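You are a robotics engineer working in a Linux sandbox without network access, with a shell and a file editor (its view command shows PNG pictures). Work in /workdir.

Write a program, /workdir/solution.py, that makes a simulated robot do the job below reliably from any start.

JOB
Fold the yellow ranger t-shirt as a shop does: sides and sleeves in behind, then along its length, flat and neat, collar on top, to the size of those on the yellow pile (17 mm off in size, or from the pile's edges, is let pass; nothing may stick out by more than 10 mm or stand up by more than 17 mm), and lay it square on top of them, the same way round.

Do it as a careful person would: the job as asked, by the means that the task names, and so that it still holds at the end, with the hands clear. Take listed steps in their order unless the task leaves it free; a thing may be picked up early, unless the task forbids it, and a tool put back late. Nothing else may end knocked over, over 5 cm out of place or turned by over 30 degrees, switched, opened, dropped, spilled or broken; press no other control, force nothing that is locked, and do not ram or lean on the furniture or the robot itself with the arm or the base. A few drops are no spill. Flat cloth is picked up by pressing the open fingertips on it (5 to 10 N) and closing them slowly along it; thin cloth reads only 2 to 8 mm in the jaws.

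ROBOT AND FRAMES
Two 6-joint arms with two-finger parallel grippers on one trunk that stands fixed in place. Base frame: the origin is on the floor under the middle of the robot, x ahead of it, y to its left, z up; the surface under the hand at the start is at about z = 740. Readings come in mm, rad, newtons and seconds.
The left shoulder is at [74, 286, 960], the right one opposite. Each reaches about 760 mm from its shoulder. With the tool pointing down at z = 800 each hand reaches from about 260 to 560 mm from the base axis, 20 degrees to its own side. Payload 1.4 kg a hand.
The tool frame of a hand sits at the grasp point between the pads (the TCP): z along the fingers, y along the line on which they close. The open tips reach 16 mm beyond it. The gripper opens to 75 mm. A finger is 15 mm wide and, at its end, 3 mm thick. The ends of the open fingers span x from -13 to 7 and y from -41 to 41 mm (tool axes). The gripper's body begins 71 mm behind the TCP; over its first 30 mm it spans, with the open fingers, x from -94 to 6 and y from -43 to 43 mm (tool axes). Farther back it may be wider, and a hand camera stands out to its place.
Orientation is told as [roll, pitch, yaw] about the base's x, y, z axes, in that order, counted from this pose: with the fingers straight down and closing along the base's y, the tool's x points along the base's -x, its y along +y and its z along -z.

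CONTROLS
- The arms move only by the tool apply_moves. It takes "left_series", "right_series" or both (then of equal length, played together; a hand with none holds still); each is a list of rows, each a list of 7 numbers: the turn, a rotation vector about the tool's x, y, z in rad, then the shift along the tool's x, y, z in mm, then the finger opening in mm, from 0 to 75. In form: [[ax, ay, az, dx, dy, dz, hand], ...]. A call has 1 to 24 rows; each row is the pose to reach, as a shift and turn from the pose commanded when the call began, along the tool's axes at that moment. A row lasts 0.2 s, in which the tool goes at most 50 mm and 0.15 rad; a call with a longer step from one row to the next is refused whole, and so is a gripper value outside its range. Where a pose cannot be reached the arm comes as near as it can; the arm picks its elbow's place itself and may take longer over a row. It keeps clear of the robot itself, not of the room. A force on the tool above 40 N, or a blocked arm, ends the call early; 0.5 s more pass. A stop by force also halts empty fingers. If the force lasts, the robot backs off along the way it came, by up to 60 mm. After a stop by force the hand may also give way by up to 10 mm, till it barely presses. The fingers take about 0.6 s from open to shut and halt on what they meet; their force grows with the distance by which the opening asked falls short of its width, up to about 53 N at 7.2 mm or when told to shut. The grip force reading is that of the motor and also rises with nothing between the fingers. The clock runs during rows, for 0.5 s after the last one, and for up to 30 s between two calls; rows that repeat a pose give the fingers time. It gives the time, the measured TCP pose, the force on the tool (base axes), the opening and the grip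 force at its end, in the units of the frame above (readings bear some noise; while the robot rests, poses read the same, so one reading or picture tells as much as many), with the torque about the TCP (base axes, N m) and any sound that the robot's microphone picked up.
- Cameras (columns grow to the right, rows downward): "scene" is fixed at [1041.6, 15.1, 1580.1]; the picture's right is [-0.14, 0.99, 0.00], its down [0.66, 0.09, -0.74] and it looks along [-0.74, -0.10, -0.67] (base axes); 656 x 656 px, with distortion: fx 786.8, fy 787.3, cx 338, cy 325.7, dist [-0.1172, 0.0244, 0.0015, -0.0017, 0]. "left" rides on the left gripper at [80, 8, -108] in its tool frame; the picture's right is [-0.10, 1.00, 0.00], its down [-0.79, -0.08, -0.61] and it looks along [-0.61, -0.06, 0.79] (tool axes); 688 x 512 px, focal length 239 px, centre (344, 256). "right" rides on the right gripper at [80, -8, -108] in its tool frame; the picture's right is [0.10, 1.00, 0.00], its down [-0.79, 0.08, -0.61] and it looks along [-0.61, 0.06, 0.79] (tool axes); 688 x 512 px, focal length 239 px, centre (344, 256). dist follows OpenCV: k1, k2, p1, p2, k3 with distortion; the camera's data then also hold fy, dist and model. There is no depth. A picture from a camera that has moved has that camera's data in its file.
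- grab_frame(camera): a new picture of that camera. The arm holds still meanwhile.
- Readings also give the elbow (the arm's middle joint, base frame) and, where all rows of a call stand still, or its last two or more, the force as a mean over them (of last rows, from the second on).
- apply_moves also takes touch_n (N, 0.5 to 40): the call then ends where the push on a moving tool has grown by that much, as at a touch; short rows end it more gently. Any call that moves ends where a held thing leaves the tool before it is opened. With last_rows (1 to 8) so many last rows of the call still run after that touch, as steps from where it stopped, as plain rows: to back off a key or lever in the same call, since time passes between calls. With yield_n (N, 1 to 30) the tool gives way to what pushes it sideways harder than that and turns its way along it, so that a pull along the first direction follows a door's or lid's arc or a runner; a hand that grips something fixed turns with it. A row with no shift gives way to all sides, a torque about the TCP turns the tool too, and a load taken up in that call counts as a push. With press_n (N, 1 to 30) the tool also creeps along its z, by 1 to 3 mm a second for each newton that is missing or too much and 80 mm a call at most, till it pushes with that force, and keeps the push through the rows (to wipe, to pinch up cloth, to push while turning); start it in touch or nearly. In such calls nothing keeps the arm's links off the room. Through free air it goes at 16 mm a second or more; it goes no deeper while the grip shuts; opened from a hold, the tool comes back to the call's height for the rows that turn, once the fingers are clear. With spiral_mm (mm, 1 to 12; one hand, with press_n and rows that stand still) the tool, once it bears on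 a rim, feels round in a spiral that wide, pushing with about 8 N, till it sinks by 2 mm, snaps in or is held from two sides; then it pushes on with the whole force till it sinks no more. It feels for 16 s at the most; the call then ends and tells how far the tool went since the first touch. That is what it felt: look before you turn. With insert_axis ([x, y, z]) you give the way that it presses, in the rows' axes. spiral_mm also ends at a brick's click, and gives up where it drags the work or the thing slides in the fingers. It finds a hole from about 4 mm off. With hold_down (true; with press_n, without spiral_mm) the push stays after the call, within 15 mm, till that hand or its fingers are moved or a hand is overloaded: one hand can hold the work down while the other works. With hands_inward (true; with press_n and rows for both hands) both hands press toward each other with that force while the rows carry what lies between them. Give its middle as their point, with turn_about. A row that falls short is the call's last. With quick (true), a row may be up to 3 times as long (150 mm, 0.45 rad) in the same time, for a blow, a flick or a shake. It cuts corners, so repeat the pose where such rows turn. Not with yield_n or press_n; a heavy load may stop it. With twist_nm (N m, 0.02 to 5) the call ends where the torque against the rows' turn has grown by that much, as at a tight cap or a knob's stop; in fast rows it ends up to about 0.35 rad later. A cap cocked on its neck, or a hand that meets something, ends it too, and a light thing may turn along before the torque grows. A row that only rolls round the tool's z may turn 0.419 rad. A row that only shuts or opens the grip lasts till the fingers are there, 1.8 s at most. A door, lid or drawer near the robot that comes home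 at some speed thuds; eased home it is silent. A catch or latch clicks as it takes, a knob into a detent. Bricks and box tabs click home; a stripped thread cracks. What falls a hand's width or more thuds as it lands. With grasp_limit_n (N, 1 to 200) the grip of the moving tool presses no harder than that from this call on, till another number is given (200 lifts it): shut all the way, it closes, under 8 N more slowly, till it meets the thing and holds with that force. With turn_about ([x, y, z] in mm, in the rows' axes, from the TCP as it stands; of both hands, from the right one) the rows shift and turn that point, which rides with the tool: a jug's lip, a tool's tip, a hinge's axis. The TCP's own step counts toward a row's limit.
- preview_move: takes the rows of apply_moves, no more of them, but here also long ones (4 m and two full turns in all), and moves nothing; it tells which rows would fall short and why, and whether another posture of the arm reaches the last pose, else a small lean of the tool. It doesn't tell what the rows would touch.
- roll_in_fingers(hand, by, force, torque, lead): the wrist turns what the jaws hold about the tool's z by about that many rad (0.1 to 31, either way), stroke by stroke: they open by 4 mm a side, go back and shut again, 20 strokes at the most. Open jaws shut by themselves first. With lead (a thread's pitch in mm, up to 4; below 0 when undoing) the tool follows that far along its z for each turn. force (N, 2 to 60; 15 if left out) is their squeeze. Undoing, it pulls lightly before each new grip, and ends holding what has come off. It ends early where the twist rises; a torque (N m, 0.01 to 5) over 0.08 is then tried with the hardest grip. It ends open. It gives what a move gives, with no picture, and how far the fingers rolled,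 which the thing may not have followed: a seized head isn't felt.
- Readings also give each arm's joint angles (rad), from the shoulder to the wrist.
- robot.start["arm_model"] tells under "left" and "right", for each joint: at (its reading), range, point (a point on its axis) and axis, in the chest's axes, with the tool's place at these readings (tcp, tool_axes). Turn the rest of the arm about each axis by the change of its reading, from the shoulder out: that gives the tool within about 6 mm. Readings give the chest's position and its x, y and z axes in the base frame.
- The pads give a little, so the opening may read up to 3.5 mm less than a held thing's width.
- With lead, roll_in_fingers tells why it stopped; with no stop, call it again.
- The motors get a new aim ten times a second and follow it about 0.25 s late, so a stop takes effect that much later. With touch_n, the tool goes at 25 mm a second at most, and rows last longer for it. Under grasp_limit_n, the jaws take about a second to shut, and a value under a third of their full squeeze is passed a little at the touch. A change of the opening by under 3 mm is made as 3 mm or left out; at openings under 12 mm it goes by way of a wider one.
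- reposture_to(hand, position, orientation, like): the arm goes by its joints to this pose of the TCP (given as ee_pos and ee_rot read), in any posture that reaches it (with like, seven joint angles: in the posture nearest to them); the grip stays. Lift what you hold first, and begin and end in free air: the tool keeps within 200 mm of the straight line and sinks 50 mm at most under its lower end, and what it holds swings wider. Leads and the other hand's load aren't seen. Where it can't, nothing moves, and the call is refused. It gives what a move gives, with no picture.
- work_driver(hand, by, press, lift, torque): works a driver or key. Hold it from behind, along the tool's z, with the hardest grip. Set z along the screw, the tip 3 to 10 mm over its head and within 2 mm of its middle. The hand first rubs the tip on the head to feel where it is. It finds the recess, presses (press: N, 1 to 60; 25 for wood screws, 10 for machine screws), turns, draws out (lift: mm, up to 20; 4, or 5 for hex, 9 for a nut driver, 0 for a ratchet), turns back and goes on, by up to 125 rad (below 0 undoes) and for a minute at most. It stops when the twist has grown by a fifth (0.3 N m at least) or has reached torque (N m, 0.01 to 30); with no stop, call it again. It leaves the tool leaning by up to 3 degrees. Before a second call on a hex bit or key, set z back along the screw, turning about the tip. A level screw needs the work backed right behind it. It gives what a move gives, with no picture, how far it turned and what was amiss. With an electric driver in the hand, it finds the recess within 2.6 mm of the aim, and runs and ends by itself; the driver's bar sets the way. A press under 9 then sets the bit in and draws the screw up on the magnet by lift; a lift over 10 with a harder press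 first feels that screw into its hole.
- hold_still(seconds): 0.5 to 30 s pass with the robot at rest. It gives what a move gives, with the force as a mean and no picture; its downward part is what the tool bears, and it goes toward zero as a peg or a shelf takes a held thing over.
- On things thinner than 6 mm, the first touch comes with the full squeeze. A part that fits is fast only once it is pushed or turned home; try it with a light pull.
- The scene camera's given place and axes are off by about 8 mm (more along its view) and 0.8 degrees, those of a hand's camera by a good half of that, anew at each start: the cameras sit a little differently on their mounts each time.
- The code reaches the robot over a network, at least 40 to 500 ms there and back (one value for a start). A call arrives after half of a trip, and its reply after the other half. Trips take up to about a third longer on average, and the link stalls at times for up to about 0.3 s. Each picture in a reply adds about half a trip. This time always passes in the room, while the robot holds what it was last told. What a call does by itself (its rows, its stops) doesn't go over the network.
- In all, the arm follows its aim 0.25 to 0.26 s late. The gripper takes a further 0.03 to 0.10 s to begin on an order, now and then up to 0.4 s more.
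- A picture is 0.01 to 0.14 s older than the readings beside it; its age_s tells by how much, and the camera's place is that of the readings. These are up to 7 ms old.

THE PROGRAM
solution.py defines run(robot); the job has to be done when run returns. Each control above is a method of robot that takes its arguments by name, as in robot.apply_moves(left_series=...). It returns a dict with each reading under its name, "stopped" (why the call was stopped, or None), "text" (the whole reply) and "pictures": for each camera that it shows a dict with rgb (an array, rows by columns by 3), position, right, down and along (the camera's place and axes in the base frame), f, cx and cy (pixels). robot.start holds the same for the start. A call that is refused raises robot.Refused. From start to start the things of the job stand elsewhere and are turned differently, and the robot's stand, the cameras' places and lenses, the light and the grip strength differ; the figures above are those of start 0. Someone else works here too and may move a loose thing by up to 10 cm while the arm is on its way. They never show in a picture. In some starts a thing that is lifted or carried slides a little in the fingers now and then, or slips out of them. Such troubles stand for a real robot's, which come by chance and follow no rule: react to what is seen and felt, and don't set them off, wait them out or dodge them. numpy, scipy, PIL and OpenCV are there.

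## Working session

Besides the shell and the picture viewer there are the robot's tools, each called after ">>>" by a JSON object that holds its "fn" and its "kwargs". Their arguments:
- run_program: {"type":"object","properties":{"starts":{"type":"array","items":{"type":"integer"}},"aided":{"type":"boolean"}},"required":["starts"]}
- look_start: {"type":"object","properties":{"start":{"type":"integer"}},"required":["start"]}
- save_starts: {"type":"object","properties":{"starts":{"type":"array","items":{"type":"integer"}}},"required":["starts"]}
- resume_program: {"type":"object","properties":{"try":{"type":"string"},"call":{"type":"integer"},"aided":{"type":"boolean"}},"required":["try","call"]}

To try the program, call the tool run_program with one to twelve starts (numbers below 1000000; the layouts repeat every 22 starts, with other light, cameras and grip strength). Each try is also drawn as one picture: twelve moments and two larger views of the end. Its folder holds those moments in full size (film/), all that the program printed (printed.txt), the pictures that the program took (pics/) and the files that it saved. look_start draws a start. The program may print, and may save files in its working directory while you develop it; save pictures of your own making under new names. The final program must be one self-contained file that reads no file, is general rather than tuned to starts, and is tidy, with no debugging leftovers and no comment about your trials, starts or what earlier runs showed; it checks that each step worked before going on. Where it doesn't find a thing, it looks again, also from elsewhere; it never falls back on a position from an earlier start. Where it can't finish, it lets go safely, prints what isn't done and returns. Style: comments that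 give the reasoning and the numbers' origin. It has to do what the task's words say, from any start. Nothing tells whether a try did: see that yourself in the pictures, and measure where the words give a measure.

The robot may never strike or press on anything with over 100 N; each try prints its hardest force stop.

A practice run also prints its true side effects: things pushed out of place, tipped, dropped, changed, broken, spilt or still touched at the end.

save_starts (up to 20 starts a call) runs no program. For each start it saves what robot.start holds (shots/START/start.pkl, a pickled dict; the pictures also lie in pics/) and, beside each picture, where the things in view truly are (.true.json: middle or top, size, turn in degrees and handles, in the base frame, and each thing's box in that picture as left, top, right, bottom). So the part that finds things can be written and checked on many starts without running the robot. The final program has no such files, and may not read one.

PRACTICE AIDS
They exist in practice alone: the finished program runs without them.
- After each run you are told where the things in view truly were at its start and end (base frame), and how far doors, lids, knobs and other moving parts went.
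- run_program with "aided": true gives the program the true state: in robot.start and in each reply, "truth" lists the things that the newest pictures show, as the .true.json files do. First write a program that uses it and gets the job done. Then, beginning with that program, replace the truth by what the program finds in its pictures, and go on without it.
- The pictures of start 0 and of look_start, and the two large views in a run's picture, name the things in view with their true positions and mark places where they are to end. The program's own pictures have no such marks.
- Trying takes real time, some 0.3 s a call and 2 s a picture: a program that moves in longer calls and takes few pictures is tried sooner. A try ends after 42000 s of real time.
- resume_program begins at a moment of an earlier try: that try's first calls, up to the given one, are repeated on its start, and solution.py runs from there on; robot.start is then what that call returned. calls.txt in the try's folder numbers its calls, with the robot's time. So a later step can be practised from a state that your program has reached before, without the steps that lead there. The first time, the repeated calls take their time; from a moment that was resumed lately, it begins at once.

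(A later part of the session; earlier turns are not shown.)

```bash
cd /workdir; cat src/c_rig.py; cat src/dev.py; cat src/look_test.py
```

```text
# -------------------------------------------------------------------- motion

class Hand:
    """One arm: its latest readings, its errors, and the station it was last sent to."""

    def __init__(self, name, start):
        self.name, self.side, self.error = name, SIDE[name], NO_ERROR
        self.read(start)
        p, R = self.reading
        place, axes = camera_pose(start['pictures'][name])
        self.mount = (R.T @ (place - p), R.T @ axes)
        self.key, self.opening = station_of(p, R), 75.0

    def read(self, reply):
        self.reading = (np.array(reply[self.name + '_ee_pos'], float),
                        Rotation.from_euler('xyz', reply[self.name + '_ee_rot']).as_matrix() @ STRAIGHT_DOWN)
        self.gap = reply[self.name + '_finger_gap']

    def true_pose(self, p, R):
        return displaced(p, R, *posture(self.name, p, R)[2:], self.error)

    def command(self, k):
        """The pose to ask for, so that the hand truly gets to the station."""
        p, R = pose_of(k)
        return displaced(p, R, *posture(self.name, p, R)[2:], -self.error)

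    def recalibrate(self, error):
        asked = self.command(self.key)
        self.error = error
        self.key = station_of(*self.true_pose(*asked), self.key[3])

    def where(self):
        return station_of(*self.true_pose(*self.reading), self.key[3])

    def joints(self, k):
        """The joint readings at a station, as the robot counts them."""
        q = posture(self.name, *self.command(k))[1]
        return [-self.side * q[0], q[1], 0.0, q[2], q[3], np.pi / 2 + self.side * q[4], -self.side * q[5]]

    def slack(self, k):
        """How far a station is inside the arm's limits, about in rad; negative if outside."""
        stretch, q, _, _ = posture(self.name, *self.command(k))
        return min((502 - stretch) / 200, q[1] + 1.4, 2.95 - q[2], 1.48 - abs(q[3]), 1.98 - abs(q[5]))

    def first_in_reach(self, stations):
        tried = []
        for k in stations:
            tried.append((self.slack(k), k))
            if tried[-1][0] >= 0:
                break
        return max(tried, key=lambda t: t[0])[1]

    def outward(self, xy):
        return unit(bearing(xy - BASE[self.name]))

    def station(self, xy, z, yaw, lean=(0, 0), level=False):
        """The station with the least extra outward lean that brings it into reach.

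        With level, the hand leans only about its closing line, so that both tips
        stay at one height, as a pinch needs."""
        out = self.outward(np.array(xy))
        if level:
            out = unit(yaw) * np.sign(unit(yaw) @ out)
        return self.first_in_reach(np.r_[xy, z, yaw, lean + extra * out]
                                   for extra in np.arange(0, 0.8 if level else 1.1, 0.04))


class Rig:
    """Both arms, moved from station to station."""

    def __init__(self, robot):
        self.robot = robot
        self.left, self.right = self.hands = [Hand(name, robot.start) for name in HANDS]
        self.reply = robot.start  #dev

    def other(self, hand):
        return self.left if hand is self.right else self.right

    def take_in(self, reply):
        for hand in self.hands:
            hand.read(reply)
        self.reply = reply  #dev
        return reply

    def jump(self, hand, k):
        """Go by the joints through free air, or straight if the robot finds no such way."""
        if hand.slack(k) < -0.1:
            D.say('UNREACHABLE', hand.name, k.round(2), hand.slack(k))  #dev
            raise Failed('the %s hand cannot reach its place' % hand.name)
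        p, R = hand.command(k)
        try:
            # The hand's errors hold only for the posture that they were measured in.
            self.take_in(self.robot.reposture_to(
                hand=hand.name, position=p.tolist(), like=[float(q) for q in hand.joints(k)],
                orientation=Rotation.from_matrix(R @ STRAIGHT_DOWN).as_euler('xyz').tolist()))
            hand.key = k.copy()
            D.note(self, [hand])  #dev
            if norm(np.array(self.reply[hand.name + '_joint angles']) - hand.joints(k)) > 0.3: D.say('POSTURE', self.reply[hand.name + '_joint angles'], np.round(hand.joints(k), 2))  #dev
        except self.robot.Refused as e:
            D.say('REFUSED jump', hand.name, k.round(2), hand.slack(k), e)  #dev
            self.go({hand: [k]})

    def play(self, rows, **options):
        """Run rows of (station, opening) for each hand; False if the robot stopped them."""
        count = len(next(iter(rows.values())))
        for first in range(0, count, 24):
            series = {}
            for hand, path in rows.items():
                p0, R0 = hand.command(hand.key)
                poses = [(*hand.command(k), opening) for k, opening in path[first:first + 24]]
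                series[hand.name + '_series'] = [
                    [*turn_vector(R0.T @ R).tolist(), *(R0.T @ (p - p0)).tolist(), float(opening)]
                    for p, R, opening in poses]
                if min(hand.slack(k) for k, _ in path[first:first + 24:2]) < -0.04: D.say('PATH slack', hand.name, round(min(hand.slack(k) for k, _ in path), 2))  #dev
            reply = self.take_in(self.robot.apply_moves(**series, **options))
            row = re.search(r'row (\d+)', reply['stopped'] or '')
            last = min(count, first + (int(row.group(1)) if row else 24)) - 1
            for hand, path in rows.items():
                hand.key, hand.opening = path[last][0].copy(), path[last][1]
            D.note(self, rows)  #dev
            for hand in rows:
                short = hand.name + ' hand out of reach' in reply['text']
                if reply['stopped'] or (short and norm((hand.where() - hand.key)[:3]) > 15):
                    hand.key = hand.where()
            if reply['stopped']:
                # Cloth that settles in the jaws is also reported as lost, so the
                # move goes on, and the caller checks the grip afterwards.
                if 'left the tool' not in reply['stopped'] or options:
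                    return False
                return self.go({hand: [k for k, _ in path[last:]] for hand, path in rows.items()},
                               opening={hand: path[-1][1] for hand, path in rows.items()})
        return True

    def go(self, ways, speed=150, opening=None, dwell=0):
        """Move through each hand's list of stations, all hands in step."""
        ways = {hand: np.array([hand.key, *way]) for hand, way in ways.items()}
        need = 1e-3
        for way in ways.values():
            poses = [pose_of(k) for k in way]
            # A row lasts 0.2 s and may go 50 mm and 0.15 rad; a margin is kept.
            need = np.maximum(need, [max(norm(q - p) / min(0.2 * speed, 40), norm(turn_vector(R.T @ S)) / 0.12)
                                     for (p, R), (q, S) in zip(poses, poses[1:])])
        marks = np.r_[0, np.cumsum(need)]
        times = np.r_[np.linspace(0, marks[-1], int(np.ceil(marks[-1])) + 1)[1:], [marks[-1]] * dwell]
        rows = {}
        for hand, way in ways.items():
            width = hand.opening if opening is None else opening[hand] if isinstance(opening, dict) else opening
            rows[hand] = [(np.array([np.interp(t, marks, x) for x in way.T]), width) for t in times]
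        return self.play(rows)

    def park(self, hand):
        """High up and to its own side, out of the other hand's way and view."""
        k = hand.station((300, 430 * hand.side), 1010, rad(-30 * hand.side))
        if norm((hand.key - k)[:3]) > 40:
            self.jump(hand, k)

    def view(self, hand):
        reply = self.robot.grab_frame(camera=hand.name)
        D.keep(self, hand, reply)  #dev
        return View(hand, reply['pictures'][hand.name])

    def look(self, hand, xy, yaw, distance=440, z=TABLE, alone=True):
        """A picture of a place from as nearly straight above as the arm reaches."""
        if alone:
            self.park(self.other(hand))
        # The middle of the part of the picture that the fingers leave free.
        sight = np.array([-np.sin(rad(11)), 0, np.cos(rad(11))])

        def aimed(tilt):
            k = np.r_[0, 0, 0, yaw, tilt * hand.outward(xy) - rad(11) * unit(yaw)]
            p, R = pose_of(k)
            k[:3] = np.r_[xy, z] - distance * R @ sight - R @ hand.mount[0] - p
            return k

        self.jump(hand, hand.first_in_reach(map(aimed, sorted(np.arange(-0.4, 1.0, 0.04), key=abs))))
        if hand.opening < 75:
            self.play({hand: [(hand.key, 75.0)] * 2})
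        return self.view(hand)

    def settle(self, hand, k):
        """Go to a station and take out most of what the joints' friction leaves over."""
        self.go({hand: [k]})
        miss = np.clip((k - hand.where())[:3], -10, 10)
        return moved(k, 0.8 * miss[:2], 0.5 * miss[2])

    def pinch(self, hand, k, opening, anchor=np.zeros(2), press=7):
        """Press the open tips on the cloth at k, from above it, and gather the cloth between them.

        The finger on the side of anchor stays where it is while the other comes to it."""
        self.go({hand: [moved(k, z=30)]}, opening=opening)
        low = moved(self.settle(hand, moved(k, z=12)), z=-9)
        D.shot(self, 'hover', hand.name)  #dev
        self.go({hand: [low]})
        push = dict(press_n=press, insert_axis=(hand.command(low)[1].T @ -UP).tolist())
        self.play({hand: [(low, opening)] * 3}, **push)
        # Steps of 7 mm close slowly; under 12 mm the gripper can only be shut outright.
        # The tiny shuffle keeps the tool moving, so that the push is kept up.
        widths = [*np.linspace(opening, 13, round((opening - 13) / 7) + 1)[1:], 0, 0]
        rows = [(moved(low, anchor * (opening - width) / 2 + 0.7 * (i % 2 == 0) * unit(k[3])), width)
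                for i, width in enumerate(widths)]
        pressed = self.play({hand: rows}, **push)
        if not pressed or hand.gap > 12:
            self.play({hand: [(hand.key, 0)] * 2})
        # The push has sunk the commanded pose by some 30 mm, the arm being soft.
        self.go({hand: [moved(hand.key, z=36 if pressed else 8)]})
        if pressed:
            hand.key[2] = hand.where()[2] + 4
        D.say('PINCH', hand.name, 'op', opening, 'gap', hand.gap)  #dev
        return hand.gap

    def touch_down(self, stations, load, opening, depth=22):
        """Sink past the expected touch, then ease back to load mm beyond it; gives that height."""
        self.go({hand: [moved(k, z=10)] for hand, k in stations.items()}, opening=opening)
        self.go({hand: [moved(k, z=-depth)] for hand, k in stations.items()}, speed=45)
        heights = {hand: hand.where()[2] - load for hand in stations}
        self.go({hand: [moved(k, z=heights[hand] - k[2])] for hand, k in stations.items()})
        return heights

    def release(self, hands, away, sweep, opening=28):
        """Let pinched cloth go so that its standing ridge falls over toward away.

        The finger on that side opens while the other stays; then that one strokes the ridge over."""
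        rows = {}
        for hand in hands:
            k = hand.key
            side = pose_of(k)[1][:, 1]
            side = side * np.sign(side[:2] @ away)
            side[2] = max(side[2], 0)
            half, full = (moved(k, side[:2] * width / 2, side[2] * width / 2) for width in (opening / 2, opening))
            steps = [moved(full, away * sweep * share, rise) for share, rise in ((0, 0), (0, 0), (.5, 5), (1, 10))]
            rows[hand] = [(half, opening / 2)] + [(s, opening) for s in steps]
        self.play(rows)
        self.go({hand: [hand.station(hand.key[:2], hand.key[2] + rise, hand.key[3], hand.key[4:]) for rise in (35, 80)]
                 for hand in hands}, speed=200)


import os, pickle, time, sys, traceback
class Dev:
    def __init__(s):
        s.log=open('log.txt','w'); s.t0=time.time(); s.pics=[]; s.t=0; s.truth=None; s.pile=None
        m=re.search(r'start(\d+)',os.getcwd()); s.start=int(m.group(1)) if m else -1
    def say(s,*a): print('%5.1f w%4d'%(s.t,time.time()-s.t0),*a,file=s.log,flush=True)
    def who(s):
        n=[]; f=sys._getframe(2)
        while f and len(n)<2:
            if f.f_code.co_name not in('play','go','view','note','keep','<listcomp>','look'): n.append(f.f_code.co_name)
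            f=f.f_back
        return '/'.join(n[::-1])
    def note(s,rig,hs):
        r=rig.reply; s.t=r['t']; f=lambda a:','.join('%d'%x for x in np.round(a))
        s.say(s.who(),'|',' | '.join('%s %s e %s F %s g %.1f'%(h.name[0],f(h.where()[:3]),f((h.where()-h.key)[:3]),f(r[h.name+'_wrist_force']),h.gap) for h in hs),(r['stopped'] or '')[:70],[l[:110] for l in r['text'].split('\n') if 'short' in l or 'sound' in l] or '')
    def keep(s,rig,hand,r,name=None,cam=None):
        cam=cam or hand.name; p=dict(r['pictures'][cam]); name=name or s.who().split('/')[-1]
        p['raw']={k:v for k,v in p.items() if k!='rgb'}; p['error']=hand.error.copy(); p['mount']=hand.mount; p['truth']=r.get('truth'); p['key']=hand.key.copy()
        if cam!='scene':
            v=View.__new__(View); v.hand=hand; v.focal=p['f']; c,A=camera_pose(p); R=A@hand.mount[1].T; v.tool=(c-R@hand.mount[0],R); v.joints=posture(hand.name,*v.tool)[2:]
            c,A,f=v.camera(); p.update(position=c,right=A[:,0],down=A[:,1],along=A[:,2],f=f)
        s.pics.append((name,cam,p)); pickle.dump(s.pics,open('pics.pkl','wb'))
        for t in r.get('truth') or []:
            if 'ranger' in t['name']: s.truth=t
            if 'folded' in t['name'] and t['centre'][2]>785: s.pile=t
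    def shot(s,rig,name,*cams):
        for c in cams: s.keep(rig,rig.left if c=='left' else rig.right,rig.robot.grab_frame(camera=c),name,c)
        s.tell(name)
    def tell(s,name):
        t=s.truth; f=lambda a:str(np.array(a).astype(int).tolist()).replace(' ','')
        if t: s.say('TRUE',name,'top',t['top_z'],'c',f(t['centre']),'own',f(t['own_corners']),'neck',f(t['neck']),'cor',f(np.array(t['corners'])[:,:2]),'pile',s.pile and (f(s.pile['centre']),s.pile['yaw']+90))
    def pick(s,*a): return a[s.V%len(a)]
D=Dev()
def run(robot):
    try: main(robot)
    except Exception as e: D.say(traceback.format_exc()); print('EXC',str(e)[:80])
def main(robot):
    rig=Rig(robot)
    views=[View(h,robot.start['pictures'][h.name]) for h in rig.hands]
    for h in rig.hands: D.keep(rig,h,robot.start,'start')
    shirt,sc=SPREAD.search(views,TABLE); shirt=calibrate(views,shirt)
    pile,ps=ON_PILE.search(views,785,[shirt.world((SHIRT-[220,0])*1.1+[220,0])])
    for h in rig.hands:
        s=h.side
        for a,b,yaw,d in ((200,0,-75*s,440),(200,0,45*s,440),(60,120*s,10*s,270),(320,150*s,-60*s,270)):
            rig.look(h,shirt.at(a,b),rad(yaw),d)
        for a,b,yaw,lean in ((40,140*s,shirt.angle,(0,0)),(330,200*s,shirt.angle+rad(-80*s),(0,0)),(60,130*s,-s*np.pi/2,(0,-s*.58))):
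            xy=shirt.at(a,b); xy[0]=max(xy[0],270); rig.jump(h,h.station(xy,TABLE+(90 if lean[1] else 50),yaw,lean)); D.shot(rig,'hover',h.name)
    for yaw,d in ((0,350),(-50,350),(50,420)): D.shot(rig,'x'); rig.look(rig.right,pile.origin,rad(yaw),d,800)
```

```bash
cd /workdir; cat dev/exp6.py; cat dev/lay.py
```

```text
V=START//22-52
ZT=743
def pick(*a): return a[V%len(a)]
def frame(rig):
    t=rig.shirt(); oc=np.array(t['own_corners'])[:,:2]; hem=(oc[0]+oc[1])/2; u=np.array(t['neck'][:2])-hem; u/=np.linalg.norm(u)
    return hem,u
def look(rig,name,c,yaw,h='right'):
    o='left' if h=='right' else 'right'
    rig.jump(o,key(o,(300,420 if o=='left' else -420),1000,rad(-30 if o=='left' else 30))); rig.jump(h,key(h,c-unit(yaw)*40,1070,yaw)); rig.shot(name,h)
def release(rig,hs,d,op=28,sweep=22,rise=5):
    """the finger on the side of d opens; then the other one strokes the stub over"""
    P={}
    for h in hs:
        dd=d[h] if isinstance(d,dict) else d
        k=rig.key[h]; y=pose(k)[1][:,1]; y=y*np.sign(y[:2]@dd); y[2]=max(y[2],0)
        a=shift(k,y*op/2); P[h]=[(shift(k,y*op/4),op/2),(a,op),(a,op),(shift(a,np.r_[dd*sweep/2,rise]),op),(shift(a,np.r_[dd*sweep,rise*2]),op),(shift(a,np.r_[dd*sweep,40]),op),(shift(a,np.r_[dd*sweep*.5,80]),op)]
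    rig.play(P,'release')
def take(rig,keys,op,anchor=None,**kw):
    for h,k in keys.items(): rig.jump(h,key(h,k[:2],k[2]+60,k[3],k[4:]))
    for h,k in keys.items():
        if not rig.pinch(h,k,op,anchor=anchor[h] if isinstance(anchor,dict) else anchor,**kw): raise Exception('pinch '+h)
def pair(mid,th,half,z,level=False):
    u=unit(th)
    return {'right':key('right',mid-u*half,z,th,level=level),'left':key('left',mid+u*half,z,th,level=level)}
def path(steps): return {h:[s[h] for s in steps] for h in steps[0]}
def stripframe(rig,th):
    t=rig.shirt(); cor=np.array(t['corners'])[:,:2]; c=cor.mean(0); o=np.argsort(cor@unit(th)); d=cor[o[2:]].mean(0)-cor[o[:2]].mean(0); th+=wrap(ang(d)-th); u=unit(th)
    hem=c+u*((np.array(t['neck'][:2])-c)@u-434); rig.say('strip',hem.round(),round(np.degrees(th)),((cor[o]-hem)@u).round(),((cor[o]-hem)@perp(u)).round()); return hem,th
TH=rad(80); U=unit(TH); N=perp(U); HEM=np.array([490.,5])-215*U
a0,a1=40,380; half=(a1-a0)/2; am=(a0+a1)/2
def main(rig,robot):
    hem,u=frame(rig); v=perp(u); th=ang(u); op=46
    P=lambda a,b:hem+a*u+b*v
    rig.jump('left',key('left',(350,330),950,0))
    # S
    mid=P(am,95); take(rig,pair(mid,th,half,ZT,True),op); rig.unload(HANDS,15)
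    D=pick(380,370,390); H=pick(335,315,300,335); end=HEM+U*am-N*(95-op/2); hang=end+N*D
    rig.go(path([pair(mid-v*10,th,half,ZT+50),pair(mid-v*40,th+(TH-th)*.15,half,ZT+180),pair((mid+hang)/2-v*25,th+(TH-th)*.55,half,ZT+310),pair(hang,TH,half,ZT+365)]),speed=170,hold=2)
    rig.shot('hang','scene')
    rig.go(path([pair(hang+(end+N*15-hang)*s,TH,half,ZT+(H-10)*(1-s)+10) for s in (.1,.25,.5,.75,1)]+[pair(end,TH,half,ZT+3)]),speed=150)
    release(rig,HANDS,-N,sweep=12); look(rig,'S',HEM+U*215+N*60,TH-np.pi/2)
    # B
    t=rig.shirt(); oc=np.array(t['own_corners'])[:,:2]; c=oc[np.argmax(oc[:2]@N)]; tipc=oc[2+np.argmax(oc[2:]@N)]
    d=np.array(t['neck'][:2])-c; th=ang(d)+np.arctan2(166,434); u=unit(th); v=perp(u); hem=c-v*166
    sl=tipc-hem; sa,sb=sl@u,sl@v; rig.say('frame',hem.round(),np.degrees(th).round(1),'sleeve',round(sa),round(sb))
    if abs(wrap(th-TH))>0.4 or np.linalg.norm(hem-HEM)>90: raise Exception('S failed')
    op=pick(40,48); ins=op-10
    pts={'right':(pick(25,25,45),166-ins),'left':(sa-10,sb-8-ins)}; yaws={'right':th,'left':th}
    take(rig,{h:key(h,P(a,b+op/2),ZT,yaws[h],level=True) for h,(a,b) in pts.items()},op,anchor=-v)
    rig.pic('pinchB','right','left'); rig.unload(HANDS,10)
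    steps=[]; arc=pick(.6,.6,.8,.8,.45,.45); lam=rad(pick(0,20,20,0))
    for s in np.linspace(0.2,1,8):
        st={}
        for h,(a,b) in pts.items():
            r=b-95; st[h]=key(h,P(a,95+r*np.cos(np.pi*s)+4*s),ZT+(4 if h=='right' else 9)*s+(arc*r+8)*np.sin(np.pi*s),yaws[h],v*lam*s*(h=='right'))
        steps.append(st)
    rig.go(path(steps),speed=120); release(rig,HANDS,-v,sweep=pick(22,22,35)); look(rig,'B',P(215,0),TH-np.pi/2)
    # R
    hem,th=stripframe(rig,th); u=unit(th); v=perp(u); TH3=rad(190); C3=np.array([455.,-35]); c=P(215,0)
    def ends(s,z,level=False):
        t=th+(TH3-th)*s; cc=c+(C3-c)*s; u=unit(t)
        return {'left':key('left',cc+u*(160+4*min(s*4,1)),z['left'],t-np.pi),'right':key('right',cc-u*(185+4*min(s*4,1)),z['right'],th-np.pi/2+(TH3-th)*s*.7)}
    z={'left':ZT+6,'right':ZT+2}; k=ends(0,z)
    for h in k: rig.jump(h,up(k[h],60))
    dz=rig.feel(k,load=pick(8,12),gap={'left':pick(13,13,50),'right':13}); z={h:z[h]+dz[h] for h in z}
    rig.go(path([ends(s,z) for s in np.linspace(.1,1,10)]),speed=120)
    rig.go({h:up(rig.key[h],70) for h in HANDS}); look(rig,'R',C3,rad(100))
    # H
    hem,th=stripframe(rig,TH3); u=unit(th); v=perp(u); f=th-np.pi; op=pick(56,56,46,66); ai=442-op; bh=pick(68,68,76); lam=rad(33)
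    def two(a,z,level=False): return {'left':key('left',P(a,-bh),z,f-np.pi/2,v*lam,level),'right':key('right',P(a,bh),z,f+np.pi/2,-v*lam,level)}
    take(rig,two(ai+op/2,ZT+1,True),op,anchor=-u); rig.shot('heldH','left','right'); rig.unload(HANDS,10)
    h=pick(50,75,110,75); ae=430-ai+4
    rig.go(path([two(ai-10,ZT+h*.6),two(ai-60,ZT+h),two(210,ZT+h)]),speed=120); rig.shot('halfH','scene','left')
    rig.go(path([two(ae+70,ZT+h),two(ae+15,ZT+h*.5+8),two(ae,ZT+14)]),speed=120)
    release(rig,HANDS,-u,sweep=30,op=32); look(rig,'H',P(110,0),rad(100))
    # T
    pile=max([t for t in robot.start['truth']+rig.truth if 'folded' in t['name']],key=lambda t:t['centre'][2],default={'centre':[450,-385,792],'yaw':-91}); pc=np.array(pile['centre'][:2]); pth=rad(pile['yaw']+90); pu=unit(pth)
    cor=np.array(rig.shirt()['corners'])[:,:2]; o=np.argsort(cor@unit(f)); f=f+wrap(ang(cor[o[2:]].mean(0)-cor[o[:2]].mean(0))-f); u=unit(f); v=perp(u); nose=cor[o[:2]].mean(0)
    rig.say('packet',nose.round(),round(np.degrees(f)),((cor[o]-nose)@u).round(),((cor[o]-nose)@v).round())
    mode=pick('n90','side','n45','side','hang','third'); dep=35; g=60; lam=rad(45); rig.say('strip mode',mode)
    side=mode in('side','third'); ga,gb=((115 if mode=='side' else 90),-92) if side else (0,0); inn=np.pi/2*side
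    edge=nose+u*ga+v*gb; w=unit(f+inn); yaw=f+inn-np.pi/2; c=np.r_[np.cos(lam)*w,np.sin(lam)]
    K=lambda low,z,g:key('right',low+c[:2]*g/2,z+c[2]*g/2,yaw,w*lam)
    rig.jump('right',K(edge-w*22,ZT+60,g)); z=ZT+rig.feel({'right':K(edge-w*22,ZT,g)},load=3,by=25,gap=g)['right']
    rig.go({'right':K(edge+w*dep,z,g)},speed=80,what='scoop'); rig.shot('under','right')
    rig.play({'right':[(K(edge+w*dep,z+(g-x)*.1,x),x) for x in (50,40,30,18,0,0)]},'shut'); rig.say('PINCH right 0 op',g,'gap',rig.r['right_finger_gap'])
    G=np.array([ga,gb])+unit(inn)*dep; p0=edge+w*dep; p1=pc+pu*(G[0]-114)+perp(pu)*G[1]
    tr=np.array([112,0])-G; off=ang(tr); ell=165
    def at(Q,hd,z,l=lam): return key('right',Q-unit(hd+off)*ell,z,hd+inn-np.pi/2,unit(hd+inn)*l)
    if mode=='hang':
        b=pc+pu*130
        rig.go({'right':[key('right',p0,ZT+60,yaw,w*rad(40)),key('right',p0+w*40,ZT+170,yaw,w*rad(20)),key('right',p0+w*80,ZT+275,yaw)]+[key('right',p0+w*80+(b-p0-w*80)*s,ZT+275,yaw+(pth-f)*s) for s in (.25,.5,.75,1)]},speed=200); rig.shot('over','right','scene')
        rig.go({'right':[key('right',b+(p1+pu*15-b)*s,802+180*(1-s)+22*s,pth-np.pi/2,pu*lam*s) for s in (.05,.25,.5,.75,1)]+[key('right',p1,802+12,pth-np.pi/2,pu*lam)]},speed=120)
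    else:
        Q0=p0+unit(f+off)*ell; Q1=p1+unit(pth+off)*ell; Qb=Q1+unit(pth+off)*20
        Qa={'n90':(Q0+Qb)/2,'n45':Qb+unit(pth+rad(50))*230}.get(mode,Q1+unit(pth+off)*280)
        h1=ang(Q0-Qa)-off; h2=ang(Qa-Qb)-off; lift=802+pick(45,45,45,70,0,55); ks=[at(Q0,f,ZT+25)]
        ks+=[at(Q0,f+(h1-f)*s,ZT+25+20*s) for s in (.25,.5,.75,1)]+[at((Q0+Qa)/2,h1,ZT+70),at(Qa,h1,lift)]+[at(Qa,h1+(h2-h1)*s,lift) for s in (.5,1)]+[at(Qa+(Qb-Qa)*.3,h2,lift)]
        rig.go({'right':ks},speed=120); rig.shot('over','right','scene')
        ks=[at(Qa+(Qb-Qa)*.6,h2,lift),at(Qb,h2,802+35)]+[at(Qb,h2+(pth-h2)*s,802+30) for s in (.25,.5,.75,1)]+[at(Q1,pth,802+12)]
        rig.go({'right':ks},speed=120)
    rig.shot('down','right')
    k=rig.key['right']; w=unit(pth+inn); c=pose(k)[1][:,1]; c=c*np.sign(c[2])
    rig.play({'right':[(shift(k,c*6),22),(shift(k,c*14),38),(shift(k,c*14),38)]+[(shift(k,c*14+np.r_[-w*d,z]),38) for d,z in ((20,0),(45,3),(65,10),(70,50),(60,90))]},'open')
    rig.jump('right',key('right',pc-pu*50,1060,pth)); rig.shot('end','right')
    rig.jump('right',key('right',pc+perp(pu)*200,850,pth-np.pi/2,perp(pu)*rad(10))); rig.shot('end2','right')
import json,numpy as np
L={}
for n in range(22):
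    T={}
    for k in (n,n+22):
      for c in('scene','left','right'):
        try:
            for t in json.load(open(f'/workdir/shots/{k}/pics/000_{c}.true.json'))['things']: T[str(t['centre'])]=t
        except FileNotFoundError: pass
    P=[t for t in T.values() if 'folded' in t['name']]; t=[t for t in T.values() if 'ranger' in t['name']][0]
    oc=np.array(t['own_corners'])[:,:2]; hem=(oc[0]+oc[1])/2; u=np.array(t['neck'][:2])-hem
    p=max(P,key=lambda t:t['centre'][2]) if P else None
    L[n]=(hem,np.arctan2(u[1],u[0]),p and np.array(p['centre'][:2]),p and np.radians(p['yaw']+90),[x['name'] for x in T.values() if 'shirt' not in x['name']])
if __name__=='__main__':
    for n,(h,th,pc,pt,o) in L.items(): print(n,h.round(),round(np.degrees(th)),pc,pt and round(np.degrees(pt)),o)
```

```bash
cd /workdir; python3 dev/lay.py; cat dev/lib1.py; cat dev/st.py; cat dev/crop.py; cat dev/ld.py; cat dev/fake.py; cat dev/sum.sh; ls runs | tail -40
```

```text
0 [ 200. -104.] 5 [ 354. -588.] -30 []
1 [268. -91.] 12 [ 363. -487.] 29 []
2 [182. -16.] -6 [ 347. -488.] -25 []
3 [212.  91.] -8 [ 442. -307.] 18 []
4 [190. -96.] 1 [ 298. -412.] -2 []
5 [224.  20.] -12 [ 331. -508.] 15 []
6 [175.  -6.] 2 [ 380. -442.] -23 []
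7 [ 295. -111.] 15 [ 412. -484.] -12 []
8 [262.  22.] 7 [ 352. -470.] 5 []
9 [267.  45.] -17 None None []
10 [312. -70.] -10 [ 392. -473.] -15 []
11 [289.  31.] 16 [ 376. -345.] -11 []
12 [198. 123.] -3 [ 441. -367.] -5 []
13 [269. -32.] 11 [ 450. -385.] -1 []
14 [310.  50.] 11 [ 400. -286.] 6 []
15 [ 186. -146.] 3 [ 389. -618.] 19 []
16 [252.  86.] 10 [ 401. -419.] -6 []
17 [222.  24.] -4 [ 420. -480.] 13 []
18 [220. -58.] 16 [ 343. -402.] 11 []
19 [310. -32.] -5 [ 500. -491.] -32 []
20 [ 283. -216.] 26 [ 494. -552.] -13 []
21 [183.  62.] 3 [ 362. -335.] -9 []
import os, pickle, re, time
import numpy as np
from scipy.spatial.transform import Rotation as Rot
HANDS=('left','right')
R0=np.diag([-1.,1,-1])
TIP=np.array([-1.,0,16]); Z=np.array([0,0,1.])
rad=np.radians
def rmat(rpy): return Rot.from_euler('xyz',rpy).as_matrix()@R0
def rpy(R): return Rot.from_matrix(R@R0).as_euler('xyz')
def expm(w):
    t=np.linalg.norm(w)
    if t<1e-12: return np.eye(3)
    x,y,z=np.asarray(w)/t; K=np.array([[0,-z,y],[z,0,-x],[-y,x,0]]); return np.eye(3)+np.sin(t)*K+(1-np.cos(t))*K@K
def logm(R): return Rot.from_matrix(R).as_rotvec()
def unit(a): return np.array([np.cos(a),np.sin(a)])
def perp(u): return np.array([-u[1],u[0]])
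def ang(u): return np.arctan2(u[1],u[0])
def wrap(a): return (a+np.pi)%(2*np.pi)-np.pi
BASE={'left':np.array([60.,300]),'right':np.array([60.,-300])}
# key = [x,y,z of the tips, yaw, lean x, lean y]
def pose(k):
    R=expm([k[5],-k[4],0])@expm([0,0,k[3]])@R0
    return k[:3]-R@TIP,R
def joints(h,p,R):
    W=p+R@[-44.1,0,-166.3]; r=W[:2]-BASE[h]; az=ang(r); e=np.r_[unit(az),0]; n=np.array([-e[1],e[0],0]); z=R[:,2]
    d=z-(z@n)*n; d/=np.linalg.norm(d); w=np.array([np.linalg.norm(r)-20-74*(d@e),W[2]-960-74*d[2]]); L=np.linalg.norm(w)
    a,b=264.,252.2
    A=np.arccos(np.clip((a*a+L*L-b*b)/(2*a*L),-1,1)); B=np.arccos(np.clip((a*a+b*b-L*L)/(2*a*b),-1,1))
    q2=np.arctan2(w[0],w[1])-A; q3=np.pi-B+0.240; q4=np.arctan2(d@e,d[2])%(2*np.pi)-q2-q3
    a5=np.cross(n,d); q6=np.arctan2(np.cross(a5,R[:,0])@z,a5@R[:,0])
    return L,np.array([az,q2,q3,q4,np.pi/2+np.arcsin(z@n),q6])
def slack(h,k):
    L,q=joints(h,*pose(k))
    return min((503-L)/200,1.48-abs(q[3]),1.98-abs(q[5]),2.95-q[2],q[1]+1.4)
def key(h,xy,z,yaw,lean=(0,0),level=False,quiet=False):
    """least extra lean that brings the pose into reach; level: lean only about the closing line"""
    k=np.r_[xy,z,yaw,lean].astype(float); out=(k[:2]-BASE[h])/np.linalg.norm(k[:2]-BASE[h])
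    if level: f=unit(yaw); out=f*np.sign(f@out)
    best=None
    for t in np.arange(0,0.8 if level else 1.3,0.035):
        c=k.copy(); c[4:]+=t*out; s=slack(h,c)
        if s>=0: return c
        if best is None or s>best[0]: best=(s,c)
    if not quiet: print('UNREACHABLE',h,np.round(k,2),round(best[0],2))
    return best[1]
def up(k,d): return k+np.r_[0,0,d,0,0,0]
def shift(k,d): return k+np.r_[d,np.zeros(6-len(d))]
def askey(p,R,yaw0=0):
    z=R[:,2]; n=np.hypot(z[0],z[1]); lean=z[:2]/max(n,1e-9)*np.arctan2(n,-z[2]); Y=expm([lean[1],-lean[0],0]).T@R@R0
    return np.r_[p+R@TIP,yaw0+wrap(np.arctan2(Y[1,0],Y[0,0])-yaw0),lean]
class Rig:
    def __init__(s,robot):
        s.robot=robot; s.r=robot.start; s.gap={h:75. for h in HANDS}; s.key={h:askey(*s.meas(h)) for h in HANDS}; s.log=open('log.txt','w'); s.t0=time.time(); s.pics=[]; s.truth=s.r.get('truth')
    def meas(s,h): return np.array(s.r[h+'_ee_pos']),rmat(s.r[h+'_ee_rot'])
    def tip(s,h): p,R=s.meas(h); return p+R@TIP
    def sync(s,h): s.key[h]=askey(*s.meas(h),s.key[h][3])
    def say(s,*a): print('%5.1f w%4d'%(s.r['t'],time.time()-s.t0),*a,file=s.log,flush=True)
    def note(s,what,hs):
        f=lambda a:','.join('%d'%x for x in np.round(a))
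        s.say(what,'|',' | '.join('%s %s e %s r %s F %s g %.1f %.0fN'%(h[0],f(s.tip(h)),f(s.tip(h)-s.key[h][:3]),f(np.degrees(logm(pose(s.key[h])[1].T@s.meas(h)[1]))),f(s.r[h+'_wrist_force']),s.r[h+'_finger_gap'],s.r[h+'_gripper_force']) for h in hs),(s.r['stopped'] or '')[:70],[l[:150] for l in s.r['text'].split('\n') if 'short' in l or 'sound' in l] or '')
    def jump(s,h,k):
        p,R=pose(k)
        try: s.r=s.robot.reposture_to(hand=h,position=p.tolist(),orientation=rpy(R).tolist())
        except s.robot.Refused as e:
            s.say('REFUSED jump',h,k.round(2),preview(s,h,k)['text'][:200]); return s.go({h:k})
        s.key[h]=k.copy(); s.note('jump',[h])
    def play(s,paths,what='play',**kw):
        """paths: hand -> list of (key, gap), one a row"""
        n=len(next(iter(paths.values()))); i=0
        if any(np.linalg.norm(pose(p[0][0])[0]-pose(s.key[h])[0])>45 or np.linalg.norm(logm(pose(p[0][0])[1].T@pose(s.key[h])[1]))>0.14 for h,p in paths.items()): s.go({h:p[0][0] for h,p in paths.items()},what='catchup')
        while i<n:
            m=min(24,n-i); args={}
            for h,path in paths.items():
                p0,Ra=pose(s.key[h]); rows=[]
                for k,g in path[i:i+m]:
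                    p,R=pose(k); rows.append([*logm(Ra.T@R).tolist(),*(Ra.T@(p-p0)).tolist(),float(g)])
                args[h+'_series']=rows
            s.r=s.robot.apply_moves(**args,**kw); done=m
            if s.r['stopped']:
                mm=re.search(r'row (\d+)',s.r['stopped']); done=int(mm.group(1)) if mm else m
            for h,path in paths.items(): k,s.gap[h]=path[i+done-1]; s.key[h]=k.copy()
            s.note(what,paths)
            for h in paths:
                if s.r['stopped'] or (h+' hand out of reach' in s.r['text'] and np.linalg.norm(s.tip(h)-s.key[h][:3])>15): s.sync(h)
            if s.r['stopped']:
                if 'left the tool' not in s.r['stopped'] or kw: return False
                rest={h:[k for k,g in path[i+done-1:]] for h,path in paths.items()}
                return s.go(rest,gap={h:path[-1][1] for h,path in paths.items()},what=what+'+')
            i+=m
        return True
    def go(s,keys,speed=150,gap=None,what='go',hold=0,**kw):
        K={h:np.array([s.key[h]]+(list(k) if np.ndim(k)==2 else [k])) for h,k in keys.items()}
        T=0
        for h,k in K.items():
            P=[pose(x) for x in k]
            T=np.maximum(T,[max(np.linalg.norm(b[0]-a[0])/min(speed*.2,42),np.linalg.norm(logm(a[1].T@b[1]))/0.125,1e-3) for a,b in zip(P,P[1:])])
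        T=np.r_[0,np.cumsum(T)]; n=max(1,int(np.ceil(T[-1]))); t=np.r_[np.arange(1,n+1)/n*T[-1],[T[-1]]*hold]
        paths={}
        for h,k in K.items():
            g=s.gap[h] if gap is None else gap[h] if isinstance(gap,dict) else gap
            paths[h]=[(np.array([np.interp(x,T,c) for c in k.T]),g) for x in t]
            w=min(slack(h,k) for k,g in paths[h])
            if w<-0.05: s.say('PATH slack',h,round(w,2))
        return s.play(paths,what,**kw)
    def pinch(s,h,k,op,press=7,anchor=None,tries=3,need=1.0):
        """k: at the cloth's height; the hand is above it"""
        for n in range(tries):
            s.go({h:[up(k,30),up(k,10)] if n==0 else up(k,10)},gap=op,what='hover')
            fix=np.clip(up(k,10)[:3]-s.tip(h),-10,10)
            s.go({h:shift(up(k,2),fix*[.8,.8,.5])},what='trim')
            low=s.key[h].copy(); kw=dict(press_n=press,insert_axis=(pose(low)[1].T@-Z).tolist())
            s.play({h:[(low,op)]*3},'press',**kw)
            a=np.zeros(2) if anchor is None else anchor
            gs=list(np.linspace(op,13,int(round((op-13)/7))+1)[1:])+[0,0]
            ok=s.play({h:[(shift(low,a*(op-g)/2+unit(low[3])*0.7*(i%2==0)),g) for i,g in enumerate(gs)]},'shut',**kw)
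            if not ok: s.play({h:[(s.key[h],0)]*2},'shut2')
            s.deep[h]=ok
            s.say('PINCH',h,n,'op',op,'gap',s.r[h+'_finger_gap'],s.r[h+'_gripper_force'])
            if s.r[h+'_finger_gap']>12: s.sync(h); s.deep[h]=False; s.play({h:[(s.key[h],0)]*2},'shut3')
            if s.r[h+'_finger_gap']>need: return True
            s.pic('miss',h); s.play({h:[(s.key[h],op)]},'reopen'); s.unload([h],20); op=min(op+8,70); press+=2
        return False
    deep={}
    def feel(s,keys,load=4,by=20,gap=None):
        """keys at the expected touch; sink past it and come back to a light load"""
        s.go({h:up(k,10) for h,k in keys.items()},gap=gap,what='near')
        s.go({h:up(k,-by) for h,k in keys.items()},speed=45,what='feel')
        dz={h:s.tip(h)[2]-k[2] for h,k in keys.items()}
        s.go({h:up(k,dz[h]-load) for h,k in keys.items()},what='ease')
        return {h:d-load for h,d in dz.items()}
    def unload(s,hs,by=25):
        """rise out of the press, and learn how far the press had taken the command"""
        s.go({h:up(s.key[h],by+(30 if s.deep.get(h) else 0)) for h in hs},what='unload')
        for h in hs:
            if s.deep.get(h): s.key[h][2]=s.tip(h)[2]+4
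            s.deep[h]=False
    def pic(s,name,*cams):
        for c in cams:
            r=s.robot.grab_frame(camera=c); s.pics.append((name,c,r['pictures'][c]))
            if r.get('truth') and any('ranger' in t['name'] for t in r['truth']): s.truth=r['truth']
        pickle.dump(s.pics,open('pics.pkl','wb'))
    def shot(s,name,*cams):
        s.pic(name,*cams); t=s.shirt(); f=lambda a:str(np.array(a).astype(int).tolist()).replace(' ','')
        s.say('SHOT',name,'own',f(t['own_corners']),'neck',f(t['neck']),'top',t['top_z'],'open',t['lies_open'],'cor',f(np.array(t['corners'])[:,:2]))
    def shirt(s): return [t for t in s.truth if 'ranger' in t['name']][0]
START=int(re.search(r'start(\d+)',os.getcwd()).group(1)) if re.search(r'start(\d+)',os.getcwd()) else -1
def run(robot):
    import traceback
    rig=Rig(robot)
    try: main(rig,robot)
    except Exception as e: rig.say(traceback.format_exc()); print('EXC',str(e)[:80])
def preview(rig,h,k):
    p0,Ra=pose(rig.key[h]); p,R=pose(k)
    return rig.robot.preview_move(**{h+'_series':[[*logm(Ra.T@R).tolist(),*(Ra.T@(p-p0)).tolist(),rig.gap[h]]]})
import sys; sys.path.insert(0,'/workdir/dev')
from ortho import *
# st.py batch cols res x0 x1 y0 y1 z names(comma, name:cam) starts...
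b,cols,res=sys.argv[1],int(sys.argv[2]),float(sys.argv[3]); x0,x1,y0,y1,z=map(float,sys.argv[4:9]); ims=[]
for s in sys.argv[10:]:
    P=pickle.load(open(f'/workdir/runs/{b}_start{s}/pics.pkl','rb'))
    for n in sys.argv[9].split(','):
        n,c=n.split(':'); q=[p for name,cam_,p in P if name==n and cam_[0]==c]
        im=ortho(q[-1],z,(x0,x1),(y0,y1),res) if q else np.zeros((int(np.ceil((x1-x0)/res)),int(np.ceil((y1-y0)/res)),3),np.uint8)
        cv2.putText(im,f'{s} {n}',(3,14),0,0.5,(0,0,255),1); ims.append(im)
H,W=ims[0].shape[:2]; rows=-(-len(ims)//cols); M=np.zeros((rows*H,cols*W,3),np.uint8)
for i,im in enumerate(ims): M[i//cols*H:i//cols*H+H,i%cols*W:i%cols*W+W]=im
cv2.imwrite('/workdir/dev/m.png',M)
import sys,pickle,numpy as np,cv2,glob
# crop.py batch cols x0 x1 y0 y1 scale start:name[:cam] ...
b,cols=sys.argv[1],int(sys.argv[2]); x0,x1,y0,y1=map(int,sys.argv[3:7]); sc=float(sys.argv[7]); ims=[]
for a in sys.argv[8:]:
    s,n,*c=a.split(':'); P=pickle.load(open(f'/workdir/runs/{b}_start{s}/pics.pkl','rb'))
    for name,cam,p in P:
        if name.startswith(n) and (not c or cam==c[0]):
            im=cv2.resize(p['rgb'][y0:y1,x0:x1,::-1],None,fx=sc,fy=sc,interpolation=cv2.INTER_CUBIC if sc>1 else cv2.INTER_AREA).copy()
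            cv2.putText(im,f'{s} {name} {cam[0]}',(3,14),0,0.5,(0,0,255),1); ims.append(im)
H=max(i.shape[0] for i in ims); W=max(i.shape[1] for i in ims); rows=-(-len(ims)//cols); M=np.zeros((rows*H,cols*W,3),np.uint8)
for i,im in enumerate(ims): M[i//cols*H:i//cols*H+im.shape[0],i%cols*W:i%cols*W+im.shape[1]]=im
cv2.imwrite('/workdir/dev/m.png',M)
import pickle,json,time,glob,sys
exec(open('/workdir/src/a_geom.py').read()+open('/workdir/src/b_vision.py').read())
np.set_printoptions(precision=1,suppress=True,linewidth=190)
sys.path.insert(0,'/workdir/dev')
from lay import L
class H:
    def __init__(s,name): s.name=name; s.error=NO_ERROR
    def recalibrate(s,e): s.error=e
def load(n,b='016'):
    P=pickle.load(open(f'/workdir/runs/{b}_start{n}/pics.pkl','rb')); hs={h:H(h) for h in HANDS}; V=[]
    for name,cam,p in P:
        if cam=='scene': continue
        hs[cam].mount=p['mount']; v=View(hs[cam],{**p['raw'],'rgb':p['rgb']}); v.name=name; v.p=p; V.append(v)
    return hs,V
if __name__=='__main__':
  for n in (44,45,47,48,50,51,55,56,58,59,63,64):
    hs,V=load(n); hem,th,pc,pth,_=L[n%22]
    cal=V[:2]+V[2:6]+V[9:13]
    f,sc=SPREAD.search(V[:2],TABLE); f=calibrate(V[:2],f); t0=time.process_time(); f=calibrate(cal,f)
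    print(n,'shirt',f.at(220,0)-hem-220*unit(th),round(np.degrees(f.angle-th),1),'t%.1f'%(time.process_time()-t0))
    for h in hs.values():
        o=[]
        for v in V:
            if v.hand is h and v.name=='hover':
                pts,nn,sz=v.outline(TABLE); tip=v.p['key'][:2]; use=(norm(pts-tip)<130)&(sz<3); g,_=SPREAD.fit(f,pts[use],nn[use],(25,15,12)); o.append(g.local(tip)-f.local(tip))
        e=h.error; print('   ',h.name[0],np.degrees(e[:6]),e[6:9],np.degrees(e[9:12]),round(e[12]*100,1),e[13:],'hover',*o)
import sys,pickle,json,os,numpy as np
# dry run: an ideal arm, no cloth
class Fake:
    class Refused(Exception): pass
    def __init__(s,M,n):
        s.M=M; s.start=pickle.load(open(f'/workdir/shots/{n}/start.pkl','rb')); T={}
        for c in('scene','left','right'):
            for t in json.load(open(f'/workdir/shots/{n}/pics/000_{c}.true.json'))['things']: T[str(t['centre'])]=t
        s.start['truth']=list(T.values()); s.r=dict(s.start); s.P={h:(np.array(s.r[h+'_ee_pos']),M['rmat'](s.r[h+'_ee_rot'])) for h in('left','right')}; s.n=0
    def out(s):
        for h,(p,R) in s.P.items(): s.r[h+'_ee_pos']=p.tolist(); s.r[h+'_ee_rot']=s.M['rpy'](R).tolist()
        return dict(s.r)
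    def reposture_to(s,hand,position,orientation,**k): s.P[hand]=(np.array(position),s.M['rmat'](orientation)); s.r['t']+=1.5; return s.out()
    def apply_moves(s,**kw):
        for h in('left','right'):
            rows=kw.get(h+'_series')
            if rows:
                a=np.array([[0]*7]+rows); assert len(rows)<=24
                assert np.linalg.norm(np.diff(a[:,3:6],axis=0),axis=1).max()<=50,'step'
                w=max(np.linalg.norm(s.M['logm'](s.M['expm'](x[:3]).T@s.M['expm'](y[:3]))) for x,y in zip(a,a[1:])); assert w<=0.15,('turn',w)
                p,R=s.P[h]; s.P[h]=(p+R@a[-1,3:6],R@s.M['expm'](a[-1,:3])); n=len(rows); s.r[h+'_finger_gap']=max(3,rows[-1][6])
        s.r['t']+=n*.2+.8; return s.out()
    def preview_move(s,**k): return {'text':'every row is in reach'}
    def hold_still(s,seconds): return s.out()
    def grab_frame(s,camera):
        M=s.M; import inspect; name=inspect.stack()[1].frame.f_locals.get('name'); t=[t for t in s.start['truth'] if 'ranger' in t['name']][0]
        def put(hem,th,L=434):
            u=M['unit'](th); P=lambda a,b:(hem+a*u+b*M['perp'](u)).tolist()+[742]
            t.update(own_corners=[P(0,166),P(0,-22),P(340,258),P(340,60)],neck=P(434,0),corners=[P(0,95),P(0,-95),P(L,95),P(L,-95)])
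        if name=='S': put(M['HEM'],M['TH'])
        if name=='R': put(np.array([455.,-35])-215*M['unit'](3.316),3.316)
        if name=='H': put(np.array([455.,-35]),0.175,225)
        return s.out()
if __name__=='__main__':
    for n in sys.argv[1:]:
        d=f'/tmp/dry_start{n}'; os.makedirs(d,exist_ok=True); os.chdir(d); M={}; exec(open('/workdir/solution.py').read(),M)
        print('--',n); f=Fake(M,int(n)%22); M['run'](f); print('t',round(f.r['t']),[l.strip()[13:] for l in open('log.txt') if 'PATH' in l])
b=$1; shift
for s in "$@"; do f=runs/${b}_start$s/log.txt; echo $s $(awk '{for(i=1;i<=NF;i++) {if($i=="PINCH") printf "%s%s:%s ", substr($(i+1),1,1),$(i+2),$(i+6); if($i=="SHOT") n=$(i+1); if($i=="top" && n!~/hang|mid|over|held|down|end2/) printf "%s:%d ", n,$(i+1)}}' $f) $(grep -E "frame|strip|packet" $f | cut -c12-); done
013_start915
013_start937
013_start959
014_start1003
014_start1008
014_start1025
014_start1030
014_start1047
014_start1052
014_start1069
014_start1074
014_start1091
014_start1113
014_start981
014_start986
015_start1157
015_start1179
015_start1201
015_start1223
015_start1245
015_start1267
015_start1289
015_start1311
015_start1333
015_start1355
015_start1377
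015_start1399
016_start44
016_start45
016_start47
016_start48
016_start50
016_start51
016_start55
016_start56
016_start58
016_start59
016_start63
016_start64
017_start72
```

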